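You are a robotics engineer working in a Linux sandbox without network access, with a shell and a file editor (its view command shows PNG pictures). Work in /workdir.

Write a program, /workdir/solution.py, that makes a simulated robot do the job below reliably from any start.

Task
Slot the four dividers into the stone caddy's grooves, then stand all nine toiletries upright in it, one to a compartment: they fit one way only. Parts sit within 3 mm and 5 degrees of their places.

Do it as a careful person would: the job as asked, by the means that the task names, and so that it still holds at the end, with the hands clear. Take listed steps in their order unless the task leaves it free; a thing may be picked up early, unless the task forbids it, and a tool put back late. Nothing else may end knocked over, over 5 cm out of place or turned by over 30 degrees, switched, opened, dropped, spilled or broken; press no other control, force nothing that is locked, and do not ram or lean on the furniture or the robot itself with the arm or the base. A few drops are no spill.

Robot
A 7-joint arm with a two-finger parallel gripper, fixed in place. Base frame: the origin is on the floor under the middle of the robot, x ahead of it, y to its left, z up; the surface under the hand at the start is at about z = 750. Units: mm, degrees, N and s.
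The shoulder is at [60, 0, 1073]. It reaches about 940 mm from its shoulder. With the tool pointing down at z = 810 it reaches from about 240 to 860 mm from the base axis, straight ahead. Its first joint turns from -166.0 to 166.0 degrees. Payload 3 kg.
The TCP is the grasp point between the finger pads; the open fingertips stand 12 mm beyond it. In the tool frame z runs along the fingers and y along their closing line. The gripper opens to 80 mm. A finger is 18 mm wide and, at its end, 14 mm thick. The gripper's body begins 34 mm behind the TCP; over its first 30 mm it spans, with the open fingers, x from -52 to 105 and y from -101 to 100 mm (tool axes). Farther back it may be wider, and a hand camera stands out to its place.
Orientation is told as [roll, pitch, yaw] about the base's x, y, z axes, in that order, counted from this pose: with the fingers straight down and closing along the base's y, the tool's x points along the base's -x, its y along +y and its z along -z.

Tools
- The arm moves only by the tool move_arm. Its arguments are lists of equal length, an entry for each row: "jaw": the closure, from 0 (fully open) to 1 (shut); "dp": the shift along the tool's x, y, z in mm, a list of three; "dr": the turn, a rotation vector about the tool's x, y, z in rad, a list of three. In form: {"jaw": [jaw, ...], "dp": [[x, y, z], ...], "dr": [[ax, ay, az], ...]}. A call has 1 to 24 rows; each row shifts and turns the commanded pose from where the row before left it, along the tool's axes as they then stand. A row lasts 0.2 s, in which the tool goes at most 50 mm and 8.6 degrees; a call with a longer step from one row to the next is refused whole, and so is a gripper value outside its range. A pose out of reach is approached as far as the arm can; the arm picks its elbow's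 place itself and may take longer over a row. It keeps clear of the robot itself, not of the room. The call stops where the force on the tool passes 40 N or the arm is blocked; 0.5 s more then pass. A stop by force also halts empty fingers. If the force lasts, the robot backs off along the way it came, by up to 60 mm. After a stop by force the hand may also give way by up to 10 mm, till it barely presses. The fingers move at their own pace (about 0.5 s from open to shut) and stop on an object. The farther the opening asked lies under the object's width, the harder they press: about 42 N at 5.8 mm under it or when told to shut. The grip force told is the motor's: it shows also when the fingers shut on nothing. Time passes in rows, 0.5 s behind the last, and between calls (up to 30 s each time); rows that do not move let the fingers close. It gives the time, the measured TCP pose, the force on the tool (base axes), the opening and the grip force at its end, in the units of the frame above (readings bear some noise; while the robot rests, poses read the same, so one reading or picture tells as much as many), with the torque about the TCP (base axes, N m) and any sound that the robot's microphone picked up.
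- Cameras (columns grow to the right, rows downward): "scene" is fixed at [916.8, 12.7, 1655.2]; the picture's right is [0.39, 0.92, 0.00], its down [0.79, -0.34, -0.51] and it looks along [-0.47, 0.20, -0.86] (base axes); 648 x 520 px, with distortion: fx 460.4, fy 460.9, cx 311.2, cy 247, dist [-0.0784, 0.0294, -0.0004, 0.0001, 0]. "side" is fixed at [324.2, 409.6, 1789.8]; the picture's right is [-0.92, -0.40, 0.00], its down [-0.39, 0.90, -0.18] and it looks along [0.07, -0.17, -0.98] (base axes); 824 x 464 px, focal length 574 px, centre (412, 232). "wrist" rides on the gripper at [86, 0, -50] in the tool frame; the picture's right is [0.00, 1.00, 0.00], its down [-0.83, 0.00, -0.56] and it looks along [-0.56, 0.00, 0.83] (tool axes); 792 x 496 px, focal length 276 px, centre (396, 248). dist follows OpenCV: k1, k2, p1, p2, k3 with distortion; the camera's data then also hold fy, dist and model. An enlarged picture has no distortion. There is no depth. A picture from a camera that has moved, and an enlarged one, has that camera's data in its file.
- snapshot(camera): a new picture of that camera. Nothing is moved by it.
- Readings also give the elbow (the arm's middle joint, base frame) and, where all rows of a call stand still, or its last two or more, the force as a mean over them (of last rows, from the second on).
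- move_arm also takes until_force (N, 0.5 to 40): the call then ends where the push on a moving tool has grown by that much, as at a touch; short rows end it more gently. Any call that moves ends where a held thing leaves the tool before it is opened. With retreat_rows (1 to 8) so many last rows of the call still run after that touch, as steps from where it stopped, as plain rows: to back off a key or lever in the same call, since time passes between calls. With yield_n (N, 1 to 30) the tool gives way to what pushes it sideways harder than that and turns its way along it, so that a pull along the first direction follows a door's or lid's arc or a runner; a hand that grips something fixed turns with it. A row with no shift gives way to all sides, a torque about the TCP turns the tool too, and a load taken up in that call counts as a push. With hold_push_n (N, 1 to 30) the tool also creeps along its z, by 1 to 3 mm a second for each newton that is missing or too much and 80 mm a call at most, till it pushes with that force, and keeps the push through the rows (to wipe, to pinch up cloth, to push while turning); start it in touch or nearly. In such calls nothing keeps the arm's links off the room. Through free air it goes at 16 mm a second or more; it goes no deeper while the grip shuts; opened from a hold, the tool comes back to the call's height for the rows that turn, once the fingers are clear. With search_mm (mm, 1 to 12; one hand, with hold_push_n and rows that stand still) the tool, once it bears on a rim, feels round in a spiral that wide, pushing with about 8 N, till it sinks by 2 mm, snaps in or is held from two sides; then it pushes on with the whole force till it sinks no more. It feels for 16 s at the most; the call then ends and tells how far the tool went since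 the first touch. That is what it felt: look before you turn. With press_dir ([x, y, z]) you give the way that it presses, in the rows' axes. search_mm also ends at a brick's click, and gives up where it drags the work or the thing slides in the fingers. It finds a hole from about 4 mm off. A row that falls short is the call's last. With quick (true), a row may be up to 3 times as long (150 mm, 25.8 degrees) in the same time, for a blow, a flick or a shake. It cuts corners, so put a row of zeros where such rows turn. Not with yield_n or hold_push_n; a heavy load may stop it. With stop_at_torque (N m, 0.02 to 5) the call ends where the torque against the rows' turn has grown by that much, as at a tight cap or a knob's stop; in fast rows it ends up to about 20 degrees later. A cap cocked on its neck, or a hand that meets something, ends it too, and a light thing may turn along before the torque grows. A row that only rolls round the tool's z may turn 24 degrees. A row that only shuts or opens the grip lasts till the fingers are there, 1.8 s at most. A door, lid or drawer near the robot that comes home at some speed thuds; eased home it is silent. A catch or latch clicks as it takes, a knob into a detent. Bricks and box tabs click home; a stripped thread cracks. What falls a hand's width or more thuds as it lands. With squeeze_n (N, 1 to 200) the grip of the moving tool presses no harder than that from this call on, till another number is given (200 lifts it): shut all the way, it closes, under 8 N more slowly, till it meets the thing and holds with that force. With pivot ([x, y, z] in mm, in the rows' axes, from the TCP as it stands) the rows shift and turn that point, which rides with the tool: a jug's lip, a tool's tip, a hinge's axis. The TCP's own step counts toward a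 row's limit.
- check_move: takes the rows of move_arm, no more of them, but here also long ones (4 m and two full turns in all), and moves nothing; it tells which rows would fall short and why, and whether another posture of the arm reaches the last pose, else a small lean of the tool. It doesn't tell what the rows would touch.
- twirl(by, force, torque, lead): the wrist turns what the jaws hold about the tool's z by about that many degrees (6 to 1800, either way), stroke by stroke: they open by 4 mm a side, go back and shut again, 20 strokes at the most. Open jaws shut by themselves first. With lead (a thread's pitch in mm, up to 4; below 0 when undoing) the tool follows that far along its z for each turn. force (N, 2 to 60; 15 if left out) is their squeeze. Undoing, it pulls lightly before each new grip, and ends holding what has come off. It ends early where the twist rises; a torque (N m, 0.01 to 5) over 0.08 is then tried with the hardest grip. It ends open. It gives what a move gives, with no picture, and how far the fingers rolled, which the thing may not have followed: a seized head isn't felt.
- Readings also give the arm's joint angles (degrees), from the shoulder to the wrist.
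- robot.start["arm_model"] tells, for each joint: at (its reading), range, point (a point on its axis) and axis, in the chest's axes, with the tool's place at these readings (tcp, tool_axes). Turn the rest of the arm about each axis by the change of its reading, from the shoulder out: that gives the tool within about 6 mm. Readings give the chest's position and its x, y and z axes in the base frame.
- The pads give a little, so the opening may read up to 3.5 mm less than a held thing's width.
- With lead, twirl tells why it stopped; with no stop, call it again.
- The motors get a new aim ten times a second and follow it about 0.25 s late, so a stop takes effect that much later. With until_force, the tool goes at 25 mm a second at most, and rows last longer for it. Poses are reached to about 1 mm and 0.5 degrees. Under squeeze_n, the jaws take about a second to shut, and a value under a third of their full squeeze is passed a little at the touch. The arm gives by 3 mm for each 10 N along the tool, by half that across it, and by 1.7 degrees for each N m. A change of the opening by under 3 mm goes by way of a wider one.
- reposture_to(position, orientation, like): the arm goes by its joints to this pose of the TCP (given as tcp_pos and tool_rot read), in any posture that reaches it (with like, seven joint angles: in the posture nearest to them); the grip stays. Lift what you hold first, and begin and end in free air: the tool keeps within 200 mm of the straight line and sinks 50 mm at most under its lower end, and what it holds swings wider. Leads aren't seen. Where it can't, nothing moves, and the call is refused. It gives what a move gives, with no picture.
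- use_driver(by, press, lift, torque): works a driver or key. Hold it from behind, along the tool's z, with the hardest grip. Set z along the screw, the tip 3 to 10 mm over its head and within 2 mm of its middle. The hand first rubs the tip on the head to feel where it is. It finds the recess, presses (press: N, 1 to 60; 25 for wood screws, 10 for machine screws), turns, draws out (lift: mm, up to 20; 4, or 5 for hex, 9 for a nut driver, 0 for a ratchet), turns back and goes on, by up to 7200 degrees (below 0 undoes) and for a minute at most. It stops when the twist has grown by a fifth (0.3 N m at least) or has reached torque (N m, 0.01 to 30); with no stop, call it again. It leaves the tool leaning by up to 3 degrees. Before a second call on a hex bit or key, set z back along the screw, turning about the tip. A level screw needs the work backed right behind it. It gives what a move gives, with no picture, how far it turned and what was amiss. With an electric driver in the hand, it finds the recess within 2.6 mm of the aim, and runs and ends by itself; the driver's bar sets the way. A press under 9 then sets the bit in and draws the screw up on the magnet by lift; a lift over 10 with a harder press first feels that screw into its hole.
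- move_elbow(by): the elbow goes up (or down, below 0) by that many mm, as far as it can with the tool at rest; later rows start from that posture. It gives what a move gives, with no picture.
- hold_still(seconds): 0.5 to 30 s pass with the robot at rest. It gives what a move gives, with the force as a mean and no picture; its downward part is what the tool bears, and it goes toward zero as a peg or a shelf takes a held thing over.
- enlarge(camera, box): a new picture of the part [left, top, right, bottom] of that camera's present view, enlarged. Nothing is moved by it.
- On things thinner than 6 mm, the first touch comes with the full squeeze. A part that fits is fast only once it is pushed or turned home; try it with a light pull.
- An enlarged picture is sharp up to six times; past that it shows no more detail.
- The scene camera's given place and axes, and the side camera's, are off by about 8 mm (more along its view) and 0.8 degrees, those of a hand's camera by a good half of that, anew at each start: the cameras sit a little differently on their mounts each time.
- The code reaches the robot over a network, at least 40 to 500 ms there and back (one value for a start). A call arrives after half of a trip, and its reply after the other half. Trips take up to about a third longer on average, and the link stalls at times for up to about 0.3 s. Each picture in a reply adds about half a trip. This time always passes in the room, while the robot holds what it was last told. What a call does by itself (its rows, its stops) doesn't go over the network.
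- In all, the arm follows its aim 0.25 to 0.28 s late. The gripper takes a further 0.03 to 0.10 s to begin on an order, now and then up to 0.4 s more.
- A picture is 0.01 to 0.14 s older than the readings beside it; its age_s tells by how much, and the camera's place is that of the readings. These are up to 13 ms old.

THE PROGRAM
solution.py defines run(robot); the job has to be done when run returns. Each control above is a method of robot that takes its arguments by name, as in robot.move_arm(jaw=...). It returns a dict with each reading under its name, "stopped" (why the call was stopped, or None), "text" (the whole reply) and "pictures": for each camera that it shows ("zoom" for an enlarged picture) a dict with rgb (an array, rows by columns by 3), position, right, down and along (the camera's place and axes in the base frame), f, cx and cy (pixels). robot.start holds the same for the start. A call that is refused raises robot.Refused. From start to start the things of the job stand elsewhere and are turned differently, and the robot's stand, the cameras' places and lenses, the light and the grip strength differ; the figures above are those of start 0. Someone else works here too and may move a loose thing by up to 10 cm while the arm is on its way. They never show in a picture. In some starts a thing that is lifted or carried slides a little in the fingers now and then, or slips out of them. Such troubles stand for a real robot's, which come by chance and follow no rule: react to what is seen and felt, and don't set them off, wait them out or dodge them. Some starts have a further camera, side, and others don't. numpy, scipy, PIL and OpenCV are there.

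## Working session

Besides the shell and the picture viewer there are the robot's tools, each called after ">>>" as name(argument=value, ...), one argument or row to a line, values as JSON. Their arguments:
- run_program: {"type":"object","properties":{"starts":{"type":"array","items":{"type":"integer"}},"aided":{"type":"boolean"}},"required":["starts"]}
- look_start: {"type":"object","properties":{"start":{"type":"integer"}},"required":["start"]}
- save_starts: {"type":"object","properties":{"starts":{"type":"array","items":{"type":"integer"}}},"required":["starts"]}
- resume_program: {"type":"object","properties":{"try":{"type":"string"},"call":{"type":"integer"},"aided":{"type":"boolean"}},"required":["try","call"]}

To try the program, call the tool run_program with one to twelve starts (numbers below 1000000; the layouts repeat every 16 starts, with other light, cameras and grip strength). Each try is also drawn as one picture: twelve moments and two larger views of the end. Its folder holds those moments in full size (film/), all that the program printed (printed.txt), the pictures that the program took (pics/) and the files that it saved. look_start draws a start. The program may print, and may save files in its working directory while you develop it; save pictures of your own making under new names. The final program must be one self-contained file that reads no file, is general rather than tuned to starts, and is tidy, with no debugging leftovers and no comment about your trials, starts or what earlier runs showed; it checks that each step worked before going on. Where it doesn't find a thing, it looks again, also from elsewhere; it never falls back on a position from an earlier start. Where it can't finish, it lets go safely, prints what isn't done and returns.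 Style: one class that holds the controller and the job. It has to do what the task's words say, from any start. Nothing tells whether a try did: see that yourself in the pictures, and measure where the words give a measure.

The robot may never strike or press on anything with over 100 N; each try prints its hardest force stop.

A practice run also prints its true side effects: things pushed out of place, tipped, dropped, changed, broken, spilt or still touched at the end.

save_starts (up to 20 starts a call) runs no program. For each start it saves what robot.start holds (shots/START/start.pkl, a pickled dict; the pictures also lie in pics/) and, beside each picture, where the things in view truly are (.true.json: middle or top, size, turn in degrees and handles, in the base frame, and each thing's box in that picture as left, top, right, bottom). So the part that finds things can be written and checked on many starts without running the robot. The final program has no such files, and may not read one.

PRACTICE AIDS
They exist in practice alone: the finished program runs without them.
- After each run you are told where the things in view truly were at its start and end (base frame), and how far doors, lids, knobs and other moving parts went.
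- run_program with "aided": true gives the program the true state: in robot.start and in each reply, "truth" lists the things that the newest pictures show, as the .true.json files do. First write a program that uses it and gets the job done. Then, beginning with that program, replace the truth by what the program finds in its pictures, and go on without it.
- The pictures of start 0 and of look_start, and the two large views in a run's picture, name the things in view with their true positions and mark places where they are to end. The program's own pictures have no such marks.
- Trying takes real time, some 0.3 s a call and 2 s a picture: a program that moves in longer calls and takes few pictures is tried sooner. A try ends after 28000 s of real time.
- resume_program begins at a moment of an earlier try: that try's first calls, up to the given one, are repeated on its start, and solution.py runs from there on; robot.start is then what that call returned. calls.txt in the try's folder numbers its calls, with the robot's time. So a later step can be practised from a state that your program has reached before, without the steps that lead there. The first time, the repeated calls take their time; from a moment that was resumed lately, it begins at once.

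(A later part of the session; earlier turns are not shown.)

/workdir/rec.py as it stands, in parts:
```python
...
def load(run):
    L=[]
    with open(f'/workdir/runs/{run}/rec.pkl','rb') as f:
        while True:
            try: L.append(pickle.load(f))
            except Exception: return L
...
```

```bash
cd /workdir && sed -n 330,602p src/c_see.py; cat dev_tail.py; cat t_plan.py; cat build.sh
```

```text
            merit, pose = self.fit_thing(thing, pose, close + views, (3, 3, 2, 2, 2, 2), (2, 1))
            if merit > CONFIRMED:
                fits.append((thing, pose))
        thing = self.read_notches(fits, close)
        if thing is not None and len(self.racks) < len(self.dividers) and not self.seated(thing):
            rack = placed(guess, (0, 0, 0), (*thing.pose[:2, 3], guess[2, 3]))
            self.racks.append(apply(rack, RACK_SKIN))
        return thing is not None

    def read_notches(self, fits, views):
        """Of (divider, pose) fits, adopt the one and the way round that the notches bear out."""
        readings = sorted(((max(notch_marks(view, thing, way) for view in views), thing, way)
                           for thing, pose in fits
                           for way in [pose] + [flipped(thing, pose, axis) for axis in "xyz"]),
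                          key=by_merit, reverse=True)
        if not readings or readings[0][0] < readings[1][0] + 0.2:
            return None
        _, thing, pose = readings[0]
        thing.pose, thing.way_known = pose, True
        return thing

    def swarm(self, thing, views, spots, scatter):
        """Distinct poses in any attitude near the spots that fit a thing's colours, best first."""
        chance, clues = np.random.default_rng(0), []
        for part in thing.parts:
            points = np.vstack([chance.permutation(part.core)[:12], chance.permutation(skin(part))])
            points = points[:48 if part is thing.parts[0] else 20]
            clues.append((part.colour, points - np.sign(points - part.mid) * 0.7 - thing.middle))
        maps = []
        for view in views:
            screens = self.screens(view, thing)
            layers = {}
            for colour, _ in clues:
                unexplained = uncovered(view, [one for one in screens if one[1].colour == colour])
                worth = body_likeness(view, colour) * unexplained + 1.5 * (likeness(view, colour) - 1)
                layers[colour] = cv2.GaussianBlur(worth.astype(np.float32), (0, 0), 1.5)
            maps.append((view, depth_map(view, screens), layers))

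        def score(turns, places):
            total = np.zeros(len(places))
            for colour, points in clues:
                points = points @ turns.transpose(0, 2, 1) + places[:, None]
                ever = np.zeros(points.shape[:2], bool)
                for view, depths, layers in maps:
                    pixels = project(view, points)
                    ahead = (points - view.camera[:3, 3]) @ view.camera[:3, 2]
                    seen = in_frame(view, pixels) & (ahead < sample(depths, pixels) + 2)
                    total += (seen * sample(layers[colour], pixels)).sum(1) / len(views)
                    ever |= seen
                sunk = ramp(self.ground(points) - points[..., 2], 1, 6)
                total -= (0.3 * ~ever + 2 * sunk).sum(1)
            return total

        distinct = []
        for pose in breed(score, spots, scatter):
            pose = pose @ shift(-thing.middle)
            shape = KDTree(apply(pose, thing.skin))
            if all(shape.query(apply(other, thing.skin[::3]))[0].max() > 7 for other in distinct):
                distinct.append(pose)
        return distinct

    def seek(self, thing, views):
        """Search for a thing that may lie anyhow: in the views, and then from close by."""
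        maps = [self.colour_map(thing, views, height, 5.0) for height in (4, 25, 55)]
        cells = np.vstack([cells for cells, _, _ in maps])
        blobs = np.hstack([(blob - cv2.blur(blob, (25, 25))).ravel() * within
                           for _, blob, within in maps])
        guesses = self.swarm(thing, views, cells[np.argsort(-blobs)[:250]], 8)[:12]
        fits = [self.fit_thing(thing, pose, views, (5, 5, 5, 8, 8, 8), (5, 3, 2)) for pose in guesses]
        if not thing.notches:
            fits.append(self.find_toiletry(thing, views))
        visited = []
        for merit, guess in sorted(fits, key=by_merit, reverse=True):
            if merit < HINTED or len(visited) == 3:
                break
            middle = apply(guess, thing.middle)
            if all(norm(middle - spot) > 40 for spot in visited):
                visited.append(middle)
                if self.study_closely(thing, guess):
                    return

    def study_closely(self, thing, guess):
        """Find a thing's pose near a rough guess, from pictures all round it."""
        middle = apply(guess, thing.middle)
        margin = lattice((-18, 18), (-18, 18), (-10, 10))
        views = self.look_round(middle, np.vstack(apply(guess, thing.skin) + margin[:, None]))
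        guesses = [guess] + self.swarm(thing, views, middle[None], 12)[:10]
        merit, pose = max((self.fit_thing(thing, pose, views, (5, 5, 5, 8, 8, 8), (5, 4, 3, 2, 1))
                           for pose in guesses), key=by_merit)
        if merit < CONFIRMED:
            return False
        pose = self.fit_resting(thing, pose, views)[1]
        if thing.notches:
            if self.read_notches([(thing, pose)], views) is None:
                thing.pose, thing.way_known = pose, False
        else:
            self.adopt(thing, pose)
        return True

    def adopt(self, thing, pose):
        """Take a toiletry's pose.  One without a cap is taken to stand on its foot only if it
        can't have turned over."""
        if len(thing.parts) == 1 and pose[2, 2] < 0:
            pose = flipped(thing, pose, "x")
        tumbled = thing.lost_at is not None and (
            thing.lost_at[2, 2] < 0.9 or norm((pose - thing.lost_at)[:2, 3]) > 40)
        thing.pose = pose
        thing.way_known = len(thing.parts) > 1 or (pose[2, 2] > 0.8 and not tumbled)

    def study_label(self, thing):
        """Tell the top of a carton or jar from its foot: their print is off the middle."""
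        middle = apply(thing.pose, thing.parts[0].mid)
        facing = bearing(middle - self.shoulder)
        area, height = 0, 0
        for heading, side in ((0, 1), (0, -1), (-80, 1), (-80, -1), (80, 1), (80, -1)):
            eye = middle + apply(turn("z", facing + heading), (side * 140, 0, 200))
            view = self.look_from(eye, middle, heading, apply(thing.pose, thing.skin))
            area, height = max((area, height), print_on(view, thing, self.screens(view, thing)))
            if area > 250:
                break
        if area > 50:
            if (height > thing.height / 2) == thing.round:
                thing.pose = flipped(thing, thing.pose, "x")
            thing.way_known = True

    def levelled(self, thing, pose):
        """The pose made to rest flat on the ground, or None if it isn't near to that."""
        up = pose[2, :3]
        if thing.round and abs(up[2]) < 0.7:
            face = unit(up * (1, 1, 0))
        else:
            face = np.sign(up) * (np.abs(up) == np.abs(up).max())
        middle, lean = apply(pose, thing.parts[0].mid), angle_between(face, up)
        level = spin(unit(np.cross(pose[:3, :3] @ face, UP)) * lean) @ pose
        level = placed(level, thing.parts[0].mid, middle)
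        gap = apply(level, thing.skin)[:, 2].min() - self.ground(middle)
        return raised(level, -gap) if lean < 3.5 and abs(gap) < 4 else None

    def fit_resting(self, thing, pose, views):
        """Refine the pose of a thing at rest, flat on the ground if it is so: (merit, pose)."""
        level = self.levelled(thing, pose)
        if level is None:
            return self.fit_thing(thing, pose, views, (1.5, 1.5, 1, 1, 1, 1.5), (3, 2, 1))
        return self.fit_thing(thing, level, views, (2.5, 2.5, 0.1, 0.05, 0.05, 3), (3, 2, 1))

    def refit(self, thing, views, radius):
        """Seek a thing at its pose, or else within `radius` of it: (merit, pose)."""
        near = self.fit_resting(thing, thing.pose, views)
        merit, pose = self.best_fit(thing, [thing.pose], views, square(radius), (4, 4, 2, 2, 2, 5))
        return self.fit_resting(thing, pose, views) if merit > near[0] + 0.15 else near

    def in_sight(self, thing, views):
        """The share of a thing's outline that the best of the views shows."""
        whole = 4 * np.sort(thing.parts[0].half)[1:].sum()
        return max(self.agreement(thing, [thing.pose], [view])[1].item() for view in views) / whole

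    def missing(self):
        return [thing for thing in self.things if thing.pose is None]

    def survey(self):
        """Look over the table: confirm the loose things that are known, and seek the others."""
        views = []
        for forward, height in ((-160, 400), (20, 380), (-90, 270)):
            views += self.overview(forward, height)
            for thing in self.things:
                if (thing.pose is not None and not self.seated(thing)
                        and self.in_sight(thing, views) > 0.3):
                    merit, pose = self.refit(thing, views, 6)
                    thing.pose = pose if merit > CONFIRMED else None
            for thing in reversed(self.missing()):
                if thing.lost_at is None and not thing.notches:
                    merit, pose = self.find_toiletry(thing, views)
                    if merit > FOUND:
                        self.adopt(thing, pose)
            if self.missing_dividers():
                self.find_dividers(views)
            for thing in self.missing():
                if thing.lost_at is not None or len(views) > 3:
                    self.seek(thing, views)
            if not self.missing():
                return

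    def review(self, thing):
        """Look again at a thing from above it.  Tells if it and its neighbours are as thought."""
        views, was = [self.picture()], apply(thing.pose, thing.middle)
        if self.in_sight(thing, views) > 0.15:
            merit, pose = self.refit(thing, views, 12)
            thing.pose = pose if merit > CONFIRMED else None
        for other in self.toiletries:
            if (other is not thing and other.pose is not None and not other.doubted
                    and norm(other.pose[:3, 3] - was) < 280 and not self.seated(other)
                    and self.in_sight(other, views) > 0.5
                    and self.refit(other, views, 3)[0] < CONFIRMED):
                other.pose, other.doubted = None, True
                return False
        return thing.pose is not None and norm(apply(thing.pose, thing.middle) - was) < 4

    def still_there(self, thing):
        views = [self.picture()]
        return (self.in_sight(thing, views) < 0.15
                or self.fit_thing(thing, thing.pose, views, (1,) * 6, (3, 2, 1))[0] > 0.7 * CONFIRMED)

    def fit_hold(self, hold, views, spread):
        """Fit the held thing in the tool's frame: (merit, hold)."""
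        merit, pose = self.fit_thing(self.held, self.tool @ hold, views, spread, (3, 2, 1, 0.6),
                                     self.tool)
        return merit, inv(self.tool) @ pose

    def search_hold(self, view):
        """Seek the held thing wherever it may have slid and swung to: its likeliest hold."""
        thing, downward = self.held, self.tool[2, :3] * (-1, 0, -1)
        holds = np.array([shift(slide) @ turn("y", pitch) @ self.hold
                          for slide in lattice((-15, 0, 15), [0], (-15, 0, 15))
                          for pitch in range(-100, 101, 4)])
        slides = square(7.5, 2.5)[:, [0, 2, 1]]
        marks, lengths = self.agreement(thing, self.tool @ holds, [view],
                                        slides @ self.tool[:3, :3].T, careful=False)
        marks *= ramp(lengths, 0, 100)
        guesses = [shift(slides[marks[row].argmax()]) @ holds[row]
                   for row in np.argsort(-marks.max(1))[:20]]
        guesses += [shift(slide * downward) @ turn("y", pitch) @ self.hold
                    for slide in range(0, 21, 4) for pitch in range(-12, 13, 4)]

        def rating(fit):
            length = self.agreement(thing, [self.tool @ fit[1]], [view])[1].item()
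            swing = abs(turn_of(fit[1] @ inv(self.hold))[1])
            return fit[0] * ramp(length, -60, 100) - 0.05 * ramp(swing, 0, 20)

        return max((self.fit_hold(guess, [view], (3, 0.2, 3, 0.1, 3, 0.1)) for guess in guesses),
                   key=rating)[1]

    def note_hold(self, planned, resting):
        """Measure how a thing sits in the fingers that have just closed on it.  Tells if that is
        about as planned.

        The pads square it up across them; the rest follows from where it rests.
        """
        thing, self.hold = self.held, planned
        views = [self.picture(apply(self.tool @ planned, thing.skin))]
        if resting:
            error = inv(self.tool) @ thing.pose @ inv(planned)
            self.hold = shift(error[:3, 3] * (1, 0, 1)) @ turn("y", turn_of(error)[1]) @ planned
            level = shift(self.tool[:3, 3]) @ pointing_down(self.tool[:3, 1])
            merit, pose = self.fit_thing(thing, self.tool @ self.hold, views,
                                         (1.5, 0.1, 0.1, 0.05, 0.05, 0.05), (3, 2, 1, 0.6), level)
            if merit > CONFIRMED:
                self.hold = inv(self.tool) @ pose
        merit, seen = self.fit_hold(self.hold, views, IN_HAND)
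        self.sighting = Record(merit=merit, seen=seen if merit > CONFIRMED else self.hold)
        thing.pose = self.tool @ self.hold
        return merit > HINTED or not resting or self.in_sight(thing, views) < 0.25

    def check_hold(self, margin=0.18):
        """See whether the held thing has slid or swung since it was last seen, and allow for it
        if that fits better by the margin.  Tells if the thing could be made out.

        A slight shift is taken relative to the last sighting, so that the fit's own bias cancels.
        """
        last = self.sighting
        views = [self.picture(apply(self.tool @ self.hold, self.held.skin))]
        unmoved = max(self.fit_hold(hold, views, UNMOVED)[0] for hold in (last.seen, self.hold))
        if unmoved > max(last.merit, FOUND) - margin / 2:
            return True
        merit, seen = self.fit_hold(last.seen, views, IN_HAND)
        hold, found = seen @ inv(last.seen) @ self.hold, self.search_hold(self.picture())
        views = [self.picture(apply(self.tool @ found, self.held.skin))]
        better, found = self.fit_hold(found, views, IN_HAND)
        if better > merit + 0.05:
            merit, seen, hold = better, found, found
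        if merit > max(unmoved + margin, CONFIRMED):
            self.hold, self.sighting = hold, Record(merit=merit, seen=seen)
        self.held.pose = self.tool @ self.hold
        return max(merit, unmoved) > max(0.55 * last.merit, 0.7 * CONFIRMED)


# ================= development only =================
import sys, pickle, time, os, traceback
np.set_printoptions(precision=1, suppress=True, linewidth=200)
def pack(o):
    o = dict(o)
    if 'pictures' in o:
        o['pictures'] = {k: dict(p, rgb=cv2.imencode('.png', np.asarray(p['rgb']))[1]) for k, p in o['pictures'].items()}
    return o
def unpack(o):
    o = dict(o)
    if 'pictures' in o:
        o['pictures'] = {k: dict(p, rgb=cv2.imdecode(p['rgb'], 1)) for k, p in o['pictures'].items()}
    return o
class Proxy:
    def __init__(s, robot, replay=None, upto=0):
        s.robot = robot; s.n = 0; s.pics = 0; s.truth = None; s.old = []; s.t = 0; s.upto = upto
        if replay:
            with open(replay, 'rb') as f:
                while True:
                    try: s.old.append(pickle.load(f))
                    except Exception: break
        s.start = unpack(s.old[0][2]) if replay else robot.start
        s.Refused = robot.Refused if robot else ValueError
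        s.f = open('rec.pkl', 'wb') if robot else None
        s.save('start', {}, s.start)
    def save(s, name, k, o):
        if s.f: pickle.dump((name, k, pack(o)), s.f); s.f.flush()
    def __getattr__(s, name):
        def call(**k):
            s.n += 1
            if s.n <= s.upto:
                if s.n >= len(s.old) or s.old[s.n][0] != name: raise SystemExit('replay diverged at %d %s' % (s.n, name))
                o = unpack(s.old[s.n][2])
            else: o = getattr(s.robot, name)(**k)
            s.save(name, k, o); s.t = o.get('time', s.t)
            if s.robot and s.t > CFG.get('limit', 2400): raise SystemExit('dev time limit')
            if o.get('pictures'): s.pics += 1; s.truth = o.get('truth', s.truth)
            if o.get('stopped'): print('   #%d STOP' % s.n, str(o['stopped']).replace('the force on the tool changed by as much as was asked','touch').split('; the comm')[0][:150], 'F', o.get('force'), 'w', o.get('width'))
            if 'sound' in o and o['sound']: print('   #%d SOUND' % s.n, o['sound'])
            return o
        return call
class Slipper:
    """development: lets the held thing go in the middle of a carrying move"""
    def __init__(s, p): s.p = p; s.at = None
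    def __getattr__(s, name): return getattr(s.p, name)
    def move_arm(s, **k):
        n = len(k['jaw'])
        if s.at is None or len(k) > 3 or k['jaw'][0] < 1: return s.p.move_arm(**k)
        if s.at >= n: s.at -= n; return s.p.move_arm(**k)
        i, s.at = s.at, None; z = [[0, 0, 0]]; j = max(0, 1 - (s.job.width + 8) / 80); m = min(i + 2, 24)
        s.p.move_arm(jaw=([1.0] * i + [j] * 2)[:m], dp=(k['dp'] + z)[:m], dr=(k['dr'] + z)[:m])
        o = dict(s.p.move_arm(jaw=[1.0] * 2, dp=z * 2, dr=z * 2)); print('   INJECTED SLIP at row', i, 'w', o['width'])
        o['stopped'] = 'injected'; return o
class Dev(CaddyJob):
    cfg = {}
    def loc(s, th, pose=None):
        pose = th.pose if pose is None else pose
        if pose is None: return 'None'
        m = apply(pose, th.middle); l = inv(s.caddy) @ pose
        txt = '%s tilt %.1f yaw %.1f' % (apply(l, th.middle * (abs(l[2, 2] - 1) > .01)), angle_between(pose[:3, 2], UP), bearing(l[:3, 0]))
        T = s.robot.truth; T = T['things'] if isinstance(T, dict) else T
        c = [t for t in T or [] if t['name'] == th.name]
        if c:
            t = min(c, key=lambda t: norm(m - t['centre'])); txt += ' ERR %s ttilt %s' % (m - t['centre'], t['tilt'])
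        return txt
    def say(s, *a): print('#%d p%d t%.0f' % (s.robot.n, s.robot.pics, s.robot.t), *a, flush=True)
    def calibrate(s, S):
        r = super().calibrate(S); s.say('calib', len(S), '%.2f' % r, s.mount[:3, 3], s.caddy[:3, 3], '%.2f' % bearing(s.caddy[:3, 0])); return r
    def fit_caddy(s, *a):
        r = super().fit_caddy(*a); print('     caddy support %.2f' % r[1]); return r
    def survey(s):
        if s.cfg.get('collect'): return s.collect()
        was = s.missing(); s.quiet = []; super().survey(); s.say('survey', ' '.join(s.quiet)); s.quiet = None
        for th in s.things:
            if th.pose is None or any(th is w for w in was): print('     ', th.name, s.loc(th), th.way_known)
    quiet = None
    def dump(s, kind, th, *a):
        if s.robot.f:
            V = lambda v: Record(**dict(vars(v), maps={}, rgb=cv2.imencode('.png', np.round(v.rgb * 64).astype(np.uint16))[1]))
            a = [[V(v) for v in x] if isinstance(x, list) else x for x in a]
            pickle.dump(({k: v for k, v in vars(s).items() if k not in ('robot', 'reply', 'gripped', 'rng')}, th, a, s.robot.truth), open('%s_%d.pkl' % (kind, s.robot.n), 'wb'))
    def find_toiletry(s, th, views, *a):
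        m = super().find_toiletry(th, views, *a)
        if s.quiet is not None: s.quiet.append('F:%s=%.2f' % (th.name[:4], m[0]))
        return m
    def seek(s, th, views):
        s.dump('seek', th, views); t = time.process_time(); super().seek(th, views); s.say('  seek', th.name, s.loc(th), 'cpu %.0f' % (time.process_time() - t))
    def look_round(s, *a):
        v = super().look_round(*a); s.dump('close', s.studied[0], v, s.studied[1]); return v
    def study_closely(s, th, guess):
        s.studied = th, guess; r = super().study_closely(th, guess); s.say('  closely', th.name, r, 'guess', s.loc(th, guess), '->', s.loc(th), th.way_known); return r
    def refit(s, th, views, radius):
        m, p = super().refit(th, views, radius)
        if s.quiet is not None: s.quiet.append('%s=%.2f' % (th.name[:4], m))
        elif radius > 3 or m < 0.45 or s.seated(th): s.say('  refit', th.name, '%.2f' % m, s.loc(th, p))
        return m, p
    def next_move(s, th, *a):
        if not a: s.dump('plan', th) if th.pose[2, 2] < .95 else None
        t = time.process_time(); m = super().next_move(th, *a); s.cpu = time.process_time() - t; return m
    def pick_up(s, m):
        a, b = m.thing.pose @ m.approach, m.target @ inv(m.hold)
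        s.say('MOVE', m.thing.name, 'to', apply(inv(s.caddy), m.target[:3, 3]), 'up %.1f cost %.1f tilt %.0f/%.0f w %.0f/%.0f' % (m.target[2, 2], m.cost, angle_between(a[:3, 2], -UP), angle_between(b[:3, 2], -UP), m.width, m.opening), 'tcp', inv(m.hold)[:3, 3], 'cpu %.0f' % s.cpu)
        return super().pick_up(m)
    def note_hold(s, planned, resting):
        r = super().note_hold(planned, resting); d = s.hold @ inv(planned); e = s.sighting.seen @ inv(s.hold)
        s.say('  grip %.2f' % s.sighting.merit, 'd', d[:3, 3], turn_of(d), 'w', s.width, 'F', s.wrench[:3], s.loc(s.held).split('yaw')[-1]); return r
    def fit_hold(s, *a, **k):
        r = super().fit_hold(*a, **k); s.fits = s.fits + [r[0]]; return r
    fits = []
    def still_there(s, th):
        r = super().still_there(th)
        if not r: s.say('  NOT THERE', s.loc(th))
        return r
    def check_hold(s, *a):
        s.fits = []; h = s.hold; r = super().check_hold(*a); d = s.hold @ inv(h); f = s.fits
        s.say('  hold', r, ' '.join('%.2f' % x for x in (f[:3] + f[3:][-1:])), *(() if np.allclose(d, np.eye(4)) else ('SLID', d[:3, 3], turn_of(d))), s.loc(s.held).split('yaw')[-1]); return r
    def creep(s, tool):
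        super().creep(tool); s.steps.append((s.wrench, (tool - s.tool)[:3, 3], s.tool[2, 3]))
    steps = []
    def lower(s, t):
        s.steps = []; r = super().lower(t)
        if len(s.steps) > 3:
            W = np.array([x[0] for x in s.steps]); W -= np.median(W[:3], 0); z = np.array([x[2] for x in s.steps]); z = z - (t @ inv(s.hold))[2, 3]
            hops = [(round(z[i], 1), W[i, :3].round(1).tolist(), W[i, 3:].round(2).tolist()) for i in range(len(z) - 1) if z[i + 1] > z[i] + 0.6]
            s.say('  lower', r, 'steps', len(z), 'off', (inv(t) @ s.held.pose)[:3, 3], 'F', W[-1, :3], 'maxlat %.1f maxT %.2f' % (norm(W[:, :2], axis=1).max(), norm(W[:, 3:5], axis=1).max()), 'HOPS' if hops else '', str(hops).replace('np.float64', '') if hops else '')
        else: s.say('  lower', r)
        return r
    def set_down(s, move):
        th = s.held; key = 'divider' if th.notches else 'toiletry'
        if s.cfg.get(key) and move.exact and move.target[2, 2] > .9 and s.injected.get(id(th), 0) < 1 and s.rng.random() < s.cfg[key]:
            s.injected[id(th)] = 1; s.inject = True
        super().set_down(move)
    inject = False; injected = {}
    def follow(s, poses, step=40.0, **g):
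        if s.inject and s.held is not None and len(poses) and norm((poses[-1] - s.aim)[:2, 3]) > 20:
            s.inject = False; P = [s.aim] + list(poses)
            n = sum(int(np.ceil(max(norm((b - a)[:3, 3]) / step, norm(turn_of(inv(a) @ b)) / 8.3) - 1e-3)) for a, b in zip(P, P[1:]))
            s.robot.at = int(n * s.rng.random() ** s.cfg.get('late', 1))
        return super().follow(poses, step, **g)
    def put_away(s, th):
        if s.cfg.get('only') and not th.notches: raise SystemExit('dividers done')
        return super().put_away(th)
    def run(s):
        if not s.cfg.get('collect'): return super().run()
        if not s.find_caddy(): print('Not found'); return
        s.survey()
    def collect(s):
        for forward, height in ((-160, 400), (20, 380), (-90, 270)): s.overview(forward, height)
        for u, v in ((-100, -164), (-100, -122), (100, -122), (100, -164)):
            guess = s.caddy @ shift(u, v, 0); middle = apply(guess, (0, 0, 15)); side = guess[:3, 1]
            s.look_from(middle + 215 * UP + 105 * side, middle, bearing(side) - bearing(middle - s.shoulder), apply(guess, lattice((-105, 105), (-15, 15), (0, 30))))
    def study_label(s, th):
        super().study_label(th); s.say('label', th.name, th.way_known, s.loc(th))
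def dev_job(p, cfg):
    r = Slipper(p); j = Dev(r); r.job = j; j.cfg = cfg; j.rng = np.random.default_rng([int(abs(sum(p.start['tcp_pos'])) * 10), cfg.get('seed', 0)]); print('cfg', cfg); return j
def run(robot):
    out = sys.stdout; sys.stdout = open('out.txt', 'w', buffering=1); t0 = time.time()
    resume = open('/workdir/resume.txt').read().split() if os.path.exists('/workdir/resume.txt') else None
    p = Proxy(robot, *((resume[0], int(resume[1])) if resume else ()))
    try: dev_job(p, CFG).run()
    except BaseException: traceback.print_exc(file=sys.stdout)
    print('calls', p.n, 'pics', p.pics, 'sim', p.t, 'real %.0f cpu %.0f' % (time.time() - t0, time.process_time()))
    sys.stdout.close(); sys.stdout = out
    L = open('out.txt').read().splitlines()
    print('\n'.join(l[:110] for l in L if l.startswith(('Setback', 'Done', 'Not ', 'There', 'calls', 'Trace', 'SystemExit', '   INJ')))[-500:])
import pickle,time,sys,json,glob,numpy as np
from main import *
np.set_printoptions(precision=1,suppress=True,linewidth=170)
class R: pass
def world(s,flip=0):
    st=pickle.load(open(f'shots/{s}/start.pkl','rb')); r=R(); r.start=st; j=CaddyJob(r)
    T={}
    for f in glob.glob(f'shots/{s}/pics/*.true.json'):
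        for t in json.load(open(f))['things']: T[t['name']]=t
    d=json.load(open(f'shots/{s}/pics/000_side.true.json'))['things'][0]; j.caddy=shift(d['centre'])@turn('z',d['yaw'])@shift(100,164,-15)
    for d,(u,v) in zip(j.dividers,((-100,-164),(100,-122),(100,-164),(-100,-122))):
        d.pose=j.caddy@shift(u,v,0)@turn('z',180*(u>0)); d.way_known=True; j.racks.append(apply(d.pose,RACK_SKIN))
    for th in j.toiletries:
        t=T[th.name]; R_=turn('z',t['yaw'])
        if t['tilt']>45:
            thick=t['foot_top_z'][1]-t['foot_top_z'][0]
            roll=0 if th.round or abs(thick-t['size'][1])<abs(thick-t['size'][0]) else 90
            R_=turn('z',t['yaw']+180*flip)@turn('x',90)@turn('z',roll)
        th.pose=placed(R_,(0,0,th.height/2),np.array(t['centre'])); th.way_known=True
        lv=j.levelled(th,th.pose)
        if lv is not None: th.pose=lv
    return j,any(T[th.name]['tilt']>45 for th in j.toiletries)
def fake_travel(j,goal):
    path=j.way_across(goal); levels=j.safe_levels(path)
    path=np.array([raised(p,max(level-p[2,3],0)) for p,level in zip(path,levels)]); span,roll,able=j.posture(path)
    j.tool=j.aim=goal; j.reply=dict(j.reply); j.reply['joint angles']=[0]*6+[j.posture(goal)[1]]
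    return '' if able.all() else '!%d/%d(sp%.0f)'%((~able).sum(),len(able),span.max())
if __name__=='__main__':
  for s in map(int,sys.argv[1:]) if sys.argv[1:] else range(16):
    for flip in (0,1):
        j,lying=world(s,flip)
        if flip and not lying: continue
        t0=time.time(); out=[]; n=0; worst=0
        for th in j.things:
            for k in range(8):
                if j.seated(th): break
                t=time.time(); m=j.next_move(th); worst=max(worst,time.time()-t)
                if m is None: out.append('NOWAY '+th.name); break
                a,b=m.thing.pose@m.approach,m.target@inv(m.hold)
                j.width=80; w=fake_travel(j,a); j.held,j.hold,j.width=m.thing,m.hold,m.width; w+=fake_travel(j,b); j.held=None
                m.thing.pose=m.target; n+=1
                ta,tb=[angle_between(x[:3,2],-UP) for x in (a,b)]
                if w or not j.seated(m.thing) or m.cost>9 or max(ta,tb)>15:
                    out.append('%s%s c%.0f t%.0f/%.0f s%.0f/%.0f%s'%(m.thing.name[:5],'' if j.seated(m.thing) else '->%s%s'%(apply(inv(j.caddy),m.target[:3,3])[:2].round().astype(int),'' if m.target[2,2]>.9 else 'L'),m.cost,ta,tb,j.posture(a)[0],j.posture(b)[0],w))
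        print(s,flip,'moves',n,'%.0fs worst %.1f'%(time.time()-t0,worst),'; '.join(out),flush=True)
#!/bin/bash
# ./build.sh final | ./build.sh ["dict(divider=.3,toiletry=.3,seed=1)"]
cd /workdir; cat src/[a-z]_*.py > main.py
if [ "$1" = final ]; then cp main.py solution.py; else cat main.py dev_tail.py > solution.py; echo "CFG = ${1:-{\}}" >> solution.py; fi
```

```bash
cd /workdir && ls runs/015_start33 runs/015_start33/film && grep -n -i -B6 -A10 "forearm" runs/015_start33/out.txt | cut -c1-260 | head -60; cat rec.py | head -40
```

```text
runs/015_start33:
calls.txt
close_103.pkl
close_148.pkl
close_62.pkl
film
film.png
out.txt
pics
plan_109.pkl
plan_148.pkl
plan_62.pkl
printed.txt
rec.pkl
seek_54.pkl
solution.py

runs/015_start33/film:
00_0s.png
01_21s.png
02_41s.png
03_63s.png
04_82s.png
05_101s.png
06_114s.png
07_145s.png
08_182s.png
09_219s.png
10_260s.png
11_300s.png
34-#62 p24 t118 MOVE short divider to [291.5 167.5  -9. ] up 1.0 cost 38.1 tilt 30/30 w 4/16 tcp [56.  0. 30.] cpu 0
35-#65 p25 t128   refit short divider 0.84 [ -99.7 -122.1   -0. ] tilt 0.0 yaw 0.1 ERR [-0.2 -0.1 -1.2] ttilt 180
36-#76 p27 t145   grip 0.89 d [ 0.8 -0.   0.3] [-0.  -0.2 -0. ] w 3.0 F [ 0.2  0.2 -0. ]  0.0 ERR [-0.5 -0.4 -1.2] ttilt 180
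37-#80 p28 t156   hold True 0.84 0.84  -134.9 ERR [ 0.6 -0.4 -1.5] ttilt 180
38-Setback: the arm didn't get there (None).
39-Setback: the arm didn't get there (None).
40:   #90 STOP stopped in row 7: the arm was blocked (forearm on something outside) F [-0.8, -0.2, -0.6] w 3.0
41-#103 p33 t214   closely short divider True guess [293.9 177.2  11.3] tilt 1.5 yaw -134.8 ERR [ 2.3 -0.7 19. ] ttilt 180 -> [291.7 174.9  -8.7] tilt 0.0 yaw -134.8 ERR [-0.5 -0.6 -0.9] ttilt 180 True
42-#109 p36 t226 survey long=0.82 long=0.57 shor=0.68 shor=0.74 cold=0.76 lip =0.88 soap=0.93 cott=0.92 nail=0.89 scen=0.78 rose=0.61 talc=0.82 hair=0.93
43-#109 p36 t226 MOVE long divider to [-86.1 -15.   77.3] up -0.0 cost 35.7 tilt 45/49 w 30/42 tcp [ 0.  12.4 15. ] cpu 0
44-#111 p37 t232   refit long divider 0.85 [ -98.2 -188.     2. ] tilt 90.0 yaw -0.1 ERR [-0.8 -0.6 -1.2] ttilt 90
45-#122 p39 t248   grip 0.70 d [-0.3 -0.1  2.1] [ 0.  -0.2 -0. ] w 28.5 F [-0.2  1.3  6.1]  -0.1 ERR [-0.6 -0.2 -1.2] ttilt 92
46-#126 p40 t260   hold True 0.71 0.68  1.1 ERR [-0.8  1.7 -1.5] ttilt 90
47-#135 p40 t275   lower True steps 7 off [ 0.5 -0.2  0.3] F [-1.4 -0.7  5.9] maxlat 1.6 maxT 0.11  
48-#148 p45 t300   closely long divider True guess [-86.1   0.   77.3] tilt 90.0 yaw 0.0 ERR [-1.1  0.5 -0.9] ttilt 90 -> [-84.8  -0.1  77.4] tilt 90.0 yaw 0.6 ERR [-0.2 -0.5 -0.8] ttilt 90 True
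49-There is no way to move the long divider.
50-There is no way to move the long divider.
import pickle,numpy as np,cv2,mont,sys
from solution import *
def load(run):
    L=[]
    with open(f'/workdir/runs/{run}/rec.pkl','rb') as f:
        while True:
            try: L.append(pickle.load(f))
            except Exception: return L
def read(o):
    p=shift(o['tcp_pos']); p[:3,:3]=Rotation.from_euler('xyz',o['tool_rot'],degrees=True).as_matrix(); return p@DOWN
def pic(L,n): return list(unpack(L[n][2])['pictures'].values())[0]
def draw(j,view,th,pose,col=(0,255,0),im=None):
    im=view.rgb.astype(np.uint8).copy() if im is None else im
    if im.mean()<70: im[:]=(255*(im/255.)**0.7).astype(np.uint8)
    for part,pts,nr in visible_outlines(view,th,pose,1.5,j.screens(view,th)):
        for p in project(view,pts): cv2.circle(im,(int(p[0]*8),int(p[1]*8)),6,col,-1,cv2.LINE_AA,3)
    return im
```

```bash
cd /workdir && cat > /tmp/a.py <<'E'
import sys; sys.path.insert(0,'/workdir')
from rec import *
L=load('015_start33')
for n in range(76,93):
    k,a,o=L[n]
    print(n,k,len(a.get('jaw',[])),o.get('tcp_pos'),o.get('tool_rot'),o.get('joint angles'),o.get('elbow'),o.get('stopped'),o.get('force'))
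print(L[82][2]['text']); print(L[90][2]['text'])
E
python /tmp/a.py | cut -c1-420; cat mont.py
```

```text
76 enlarge 0 None None None None None None
77 move_arm 14 [522.1, 216.2, 938.5] [0.1, 30.2, -45.0] [35.6, 12.7, -19.4, 123.1, 33.8, 65.2, 41.1] [193.6, 62.2, 1364.2] None [-0.1, 0.0, 0.1]
78 move_arm 24 [807.9, 192.2, 1042.0] [-0.1, -0.2, 121.7] [15.3, 49.0, -2.0, 48.7, 1.7, 82.3, -107.9] [345.8, 75.7, 1218.1] None [0.2, 0.1, -0.3]
79 move_arm 11 [907.7, 183.6, 1040.4] [0.0, 30.2, 180.0] [11.4, 51.0, 3.0, 55.6, -12.4, 44.4, -160.7] [350.0, 63.6, 1209.1] None [-0.6, 0.8, -0.1]
80 enlarge 0 None None None None None None
81 move_arm 4 [907.6, 183.6, 1040.2] [0.0, 30.2, 180.0] [11.4, 51.0, 3.0, 55.6, -12.4, 44.4, -160.7] [350.0, 63.6, 1209.1] None [-0.4, 0.2, -0.2]
82 move_arm 24 [907.8, 184.9, 810.4] [0.0, 30.2, 180.0] [12.7, 71.5, -0.3, 52.6, -13.4, 27.0, -156.9] [379.9, 72.2, 1092.4] None [0.4, 0.2, 0.2]
83 move_arm 2 [908.7, 186.1, 793.0] [-0.1, 30.3, 179.9] [12.8, 74.8, -0.3, 49.1, -13.5, 27.0, -156.7] [378.4, 73.6, 1074.7] None [-0.5, -0.2, -0.9]
84 move_arm 4 [909.5, 186.0, 793.5] [-0.2, 30.5, 179.9] [12.7, 75.0, -0.2, 48.8, -13.5, 27.0, -156.8] [379.8, 72.8, 1076.5] None [-0.3, 0.5, -0.1]
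85 move_arm 4 [910.7, 186.5, 794.6] [-0.4, 30.9, 179.8] [12.7, 75.4, -0.2, 48.1, -13.4, 26.9, -156.8] [379.6, 71.2, 1072.6] None [-0.7, -0.4, 0.0]
86 move_arm 5 [911.3, 187.1, 796.3] [-0.6, 31.4, 179.7] [12.7, 75.2, -0.3, 48.4, -13.5, 26.2, -156.5] [378.8, 74.0, 1072.7] None [-1.0, 0.6, -0.3]
87 move_arm 13 [908.6, 183.7, 905.4] [0.0, 30.2, 180.0] [13.0, 60.1, -0.5, 59.2, -11.4, 31.7, -158.9] [369.2, 71.4, 1156.5] None [0.0, -0.5, -0.4]
88 move_arm 24 [908.8, 183.8, 847.1] [0.0, 30.2, 180.0] [12.9, 66.7, -0.7, 55.8, -12.2, 28.5, -157.9] [376.9, 73.0, 1120.4] None [-0.4, 0.2, 0.1]
89 move_arm 24 [910.3, 185.7, 793.2] [-0.1, 30.4, 179.9] [12.9, 75.3, -0.7, 48.2, -12.7, 27.3, -157.2] [378.1, 70.4, 1072.1] None [-0.7, -0.4, -0.5]
90 move_arm 15 [915.1, 189.0, 797.5] [-0.6, 31.6, 179.8] [12.9, 76.4, -0.4, 46.0, -12.9, 27.1, -157.2] [379.9, 69.8, 1064.9] stopped in row 7: the arm was blocked (forearm on something outside); the commanded pose is now the measured one [-0.8, -0.2, -0.6]
91 move_arm 2 [915.1, 188.6, 797.9] [-0.7, 31.8, 179.8] [12.9, 76.2, -0.4, 46.4, -12.9, 26.7, -157.2] [380.8, 73.7, 1066.7] None [-0.5, -0.4, -0.2]
92 move_arm 13 [911.7, 186.1, 916.1] [-0.6, 31.4, 179.8] [11.8, 59.7, 1.6, 59.0, -13.9, 31.2, -157.8] [366.9, 65.6, 1162.7] None [-0.3, -1.2, 0.2]
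time: 167.5
tcp_pos: [907.8, 184.9, 810.4]
tool_rot: [0.0, 30.2, 180.0]
force: [0.4, 0.2, 0.2]
ft_torque: [-0.01, 0.01, 0.04]
width: 3.0
grip_force: 43.2
joint angles: [12.7, 71.5, -0.3, 52.6, -13.4, 27.0, -156.9]
elbow: [379.9, 72.2, 1092.4]
joints allow a turn about the tool's z of: [300.0, -60.0]
chest position: [0.0, -0.0, 1073.0]
chest axes: [[1.0, 0.0, 0.0], [0.0, 1.0, 0.0], [0.0, 0.0, 1.0]]
time: 189.0
tcp_pos: [915.1, 189.0, 797.5]
tool_rot: [-0.6, 31.6, 179.8]
force: [-0.8, -0.2, -0.6]
ft_torque: [0.02, 0.01, 0.0]
width: 3.0
grip_force: 42.8
joint angles: [12.9, 76.4, -0.4, 46.0, -12.9, 27.1, -157.2]
elbow: [379.9, 69.8, 1064.9]
joints allow a turn about the tool's z of: [300.0, -60.0]
the forearm leant on something, up to 47 N
chest position: [-0.3, 0.0, 1073.1]
chest axes: [[1.0, 0.0, 0.0002], [0.0, 1.0, 0.0], [-0.0002, 0.0, 1.0]]
hardest press of base, trunk or arm so far: 47 N
stops so far: 1
stopped in row 7: the arm was blocked (forearm on something outside); the commanded pose is now the measured one
import cv2,numpy as np
def mont(ims,cols,name,scale=1.0,rgb=True):
    ims=[cv2.resize(np.ascontiguousarray(i),None,fx=scale,fy=scale,interpolation=cv2.INTER_AREA) if scale!=1 else i for i in ims]
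    h=max(i.shape[0] for i in ims); w=max(i.shape[1] for i in ims)
    rows=(len(ims)+cols-1)//cols
    M=np.zeros((rows*h,cols*w,3),np.uint8)
    for k,i in enumerate(ims): M[k//cols*h:k//cols*h+i.shape[0],k%cols*w:k%cols*w+i.shape[1]]=i
    cv2.imwrite('/workdir/v/'+name+'.png',M[:,:,::-1] if rgb else M)
```

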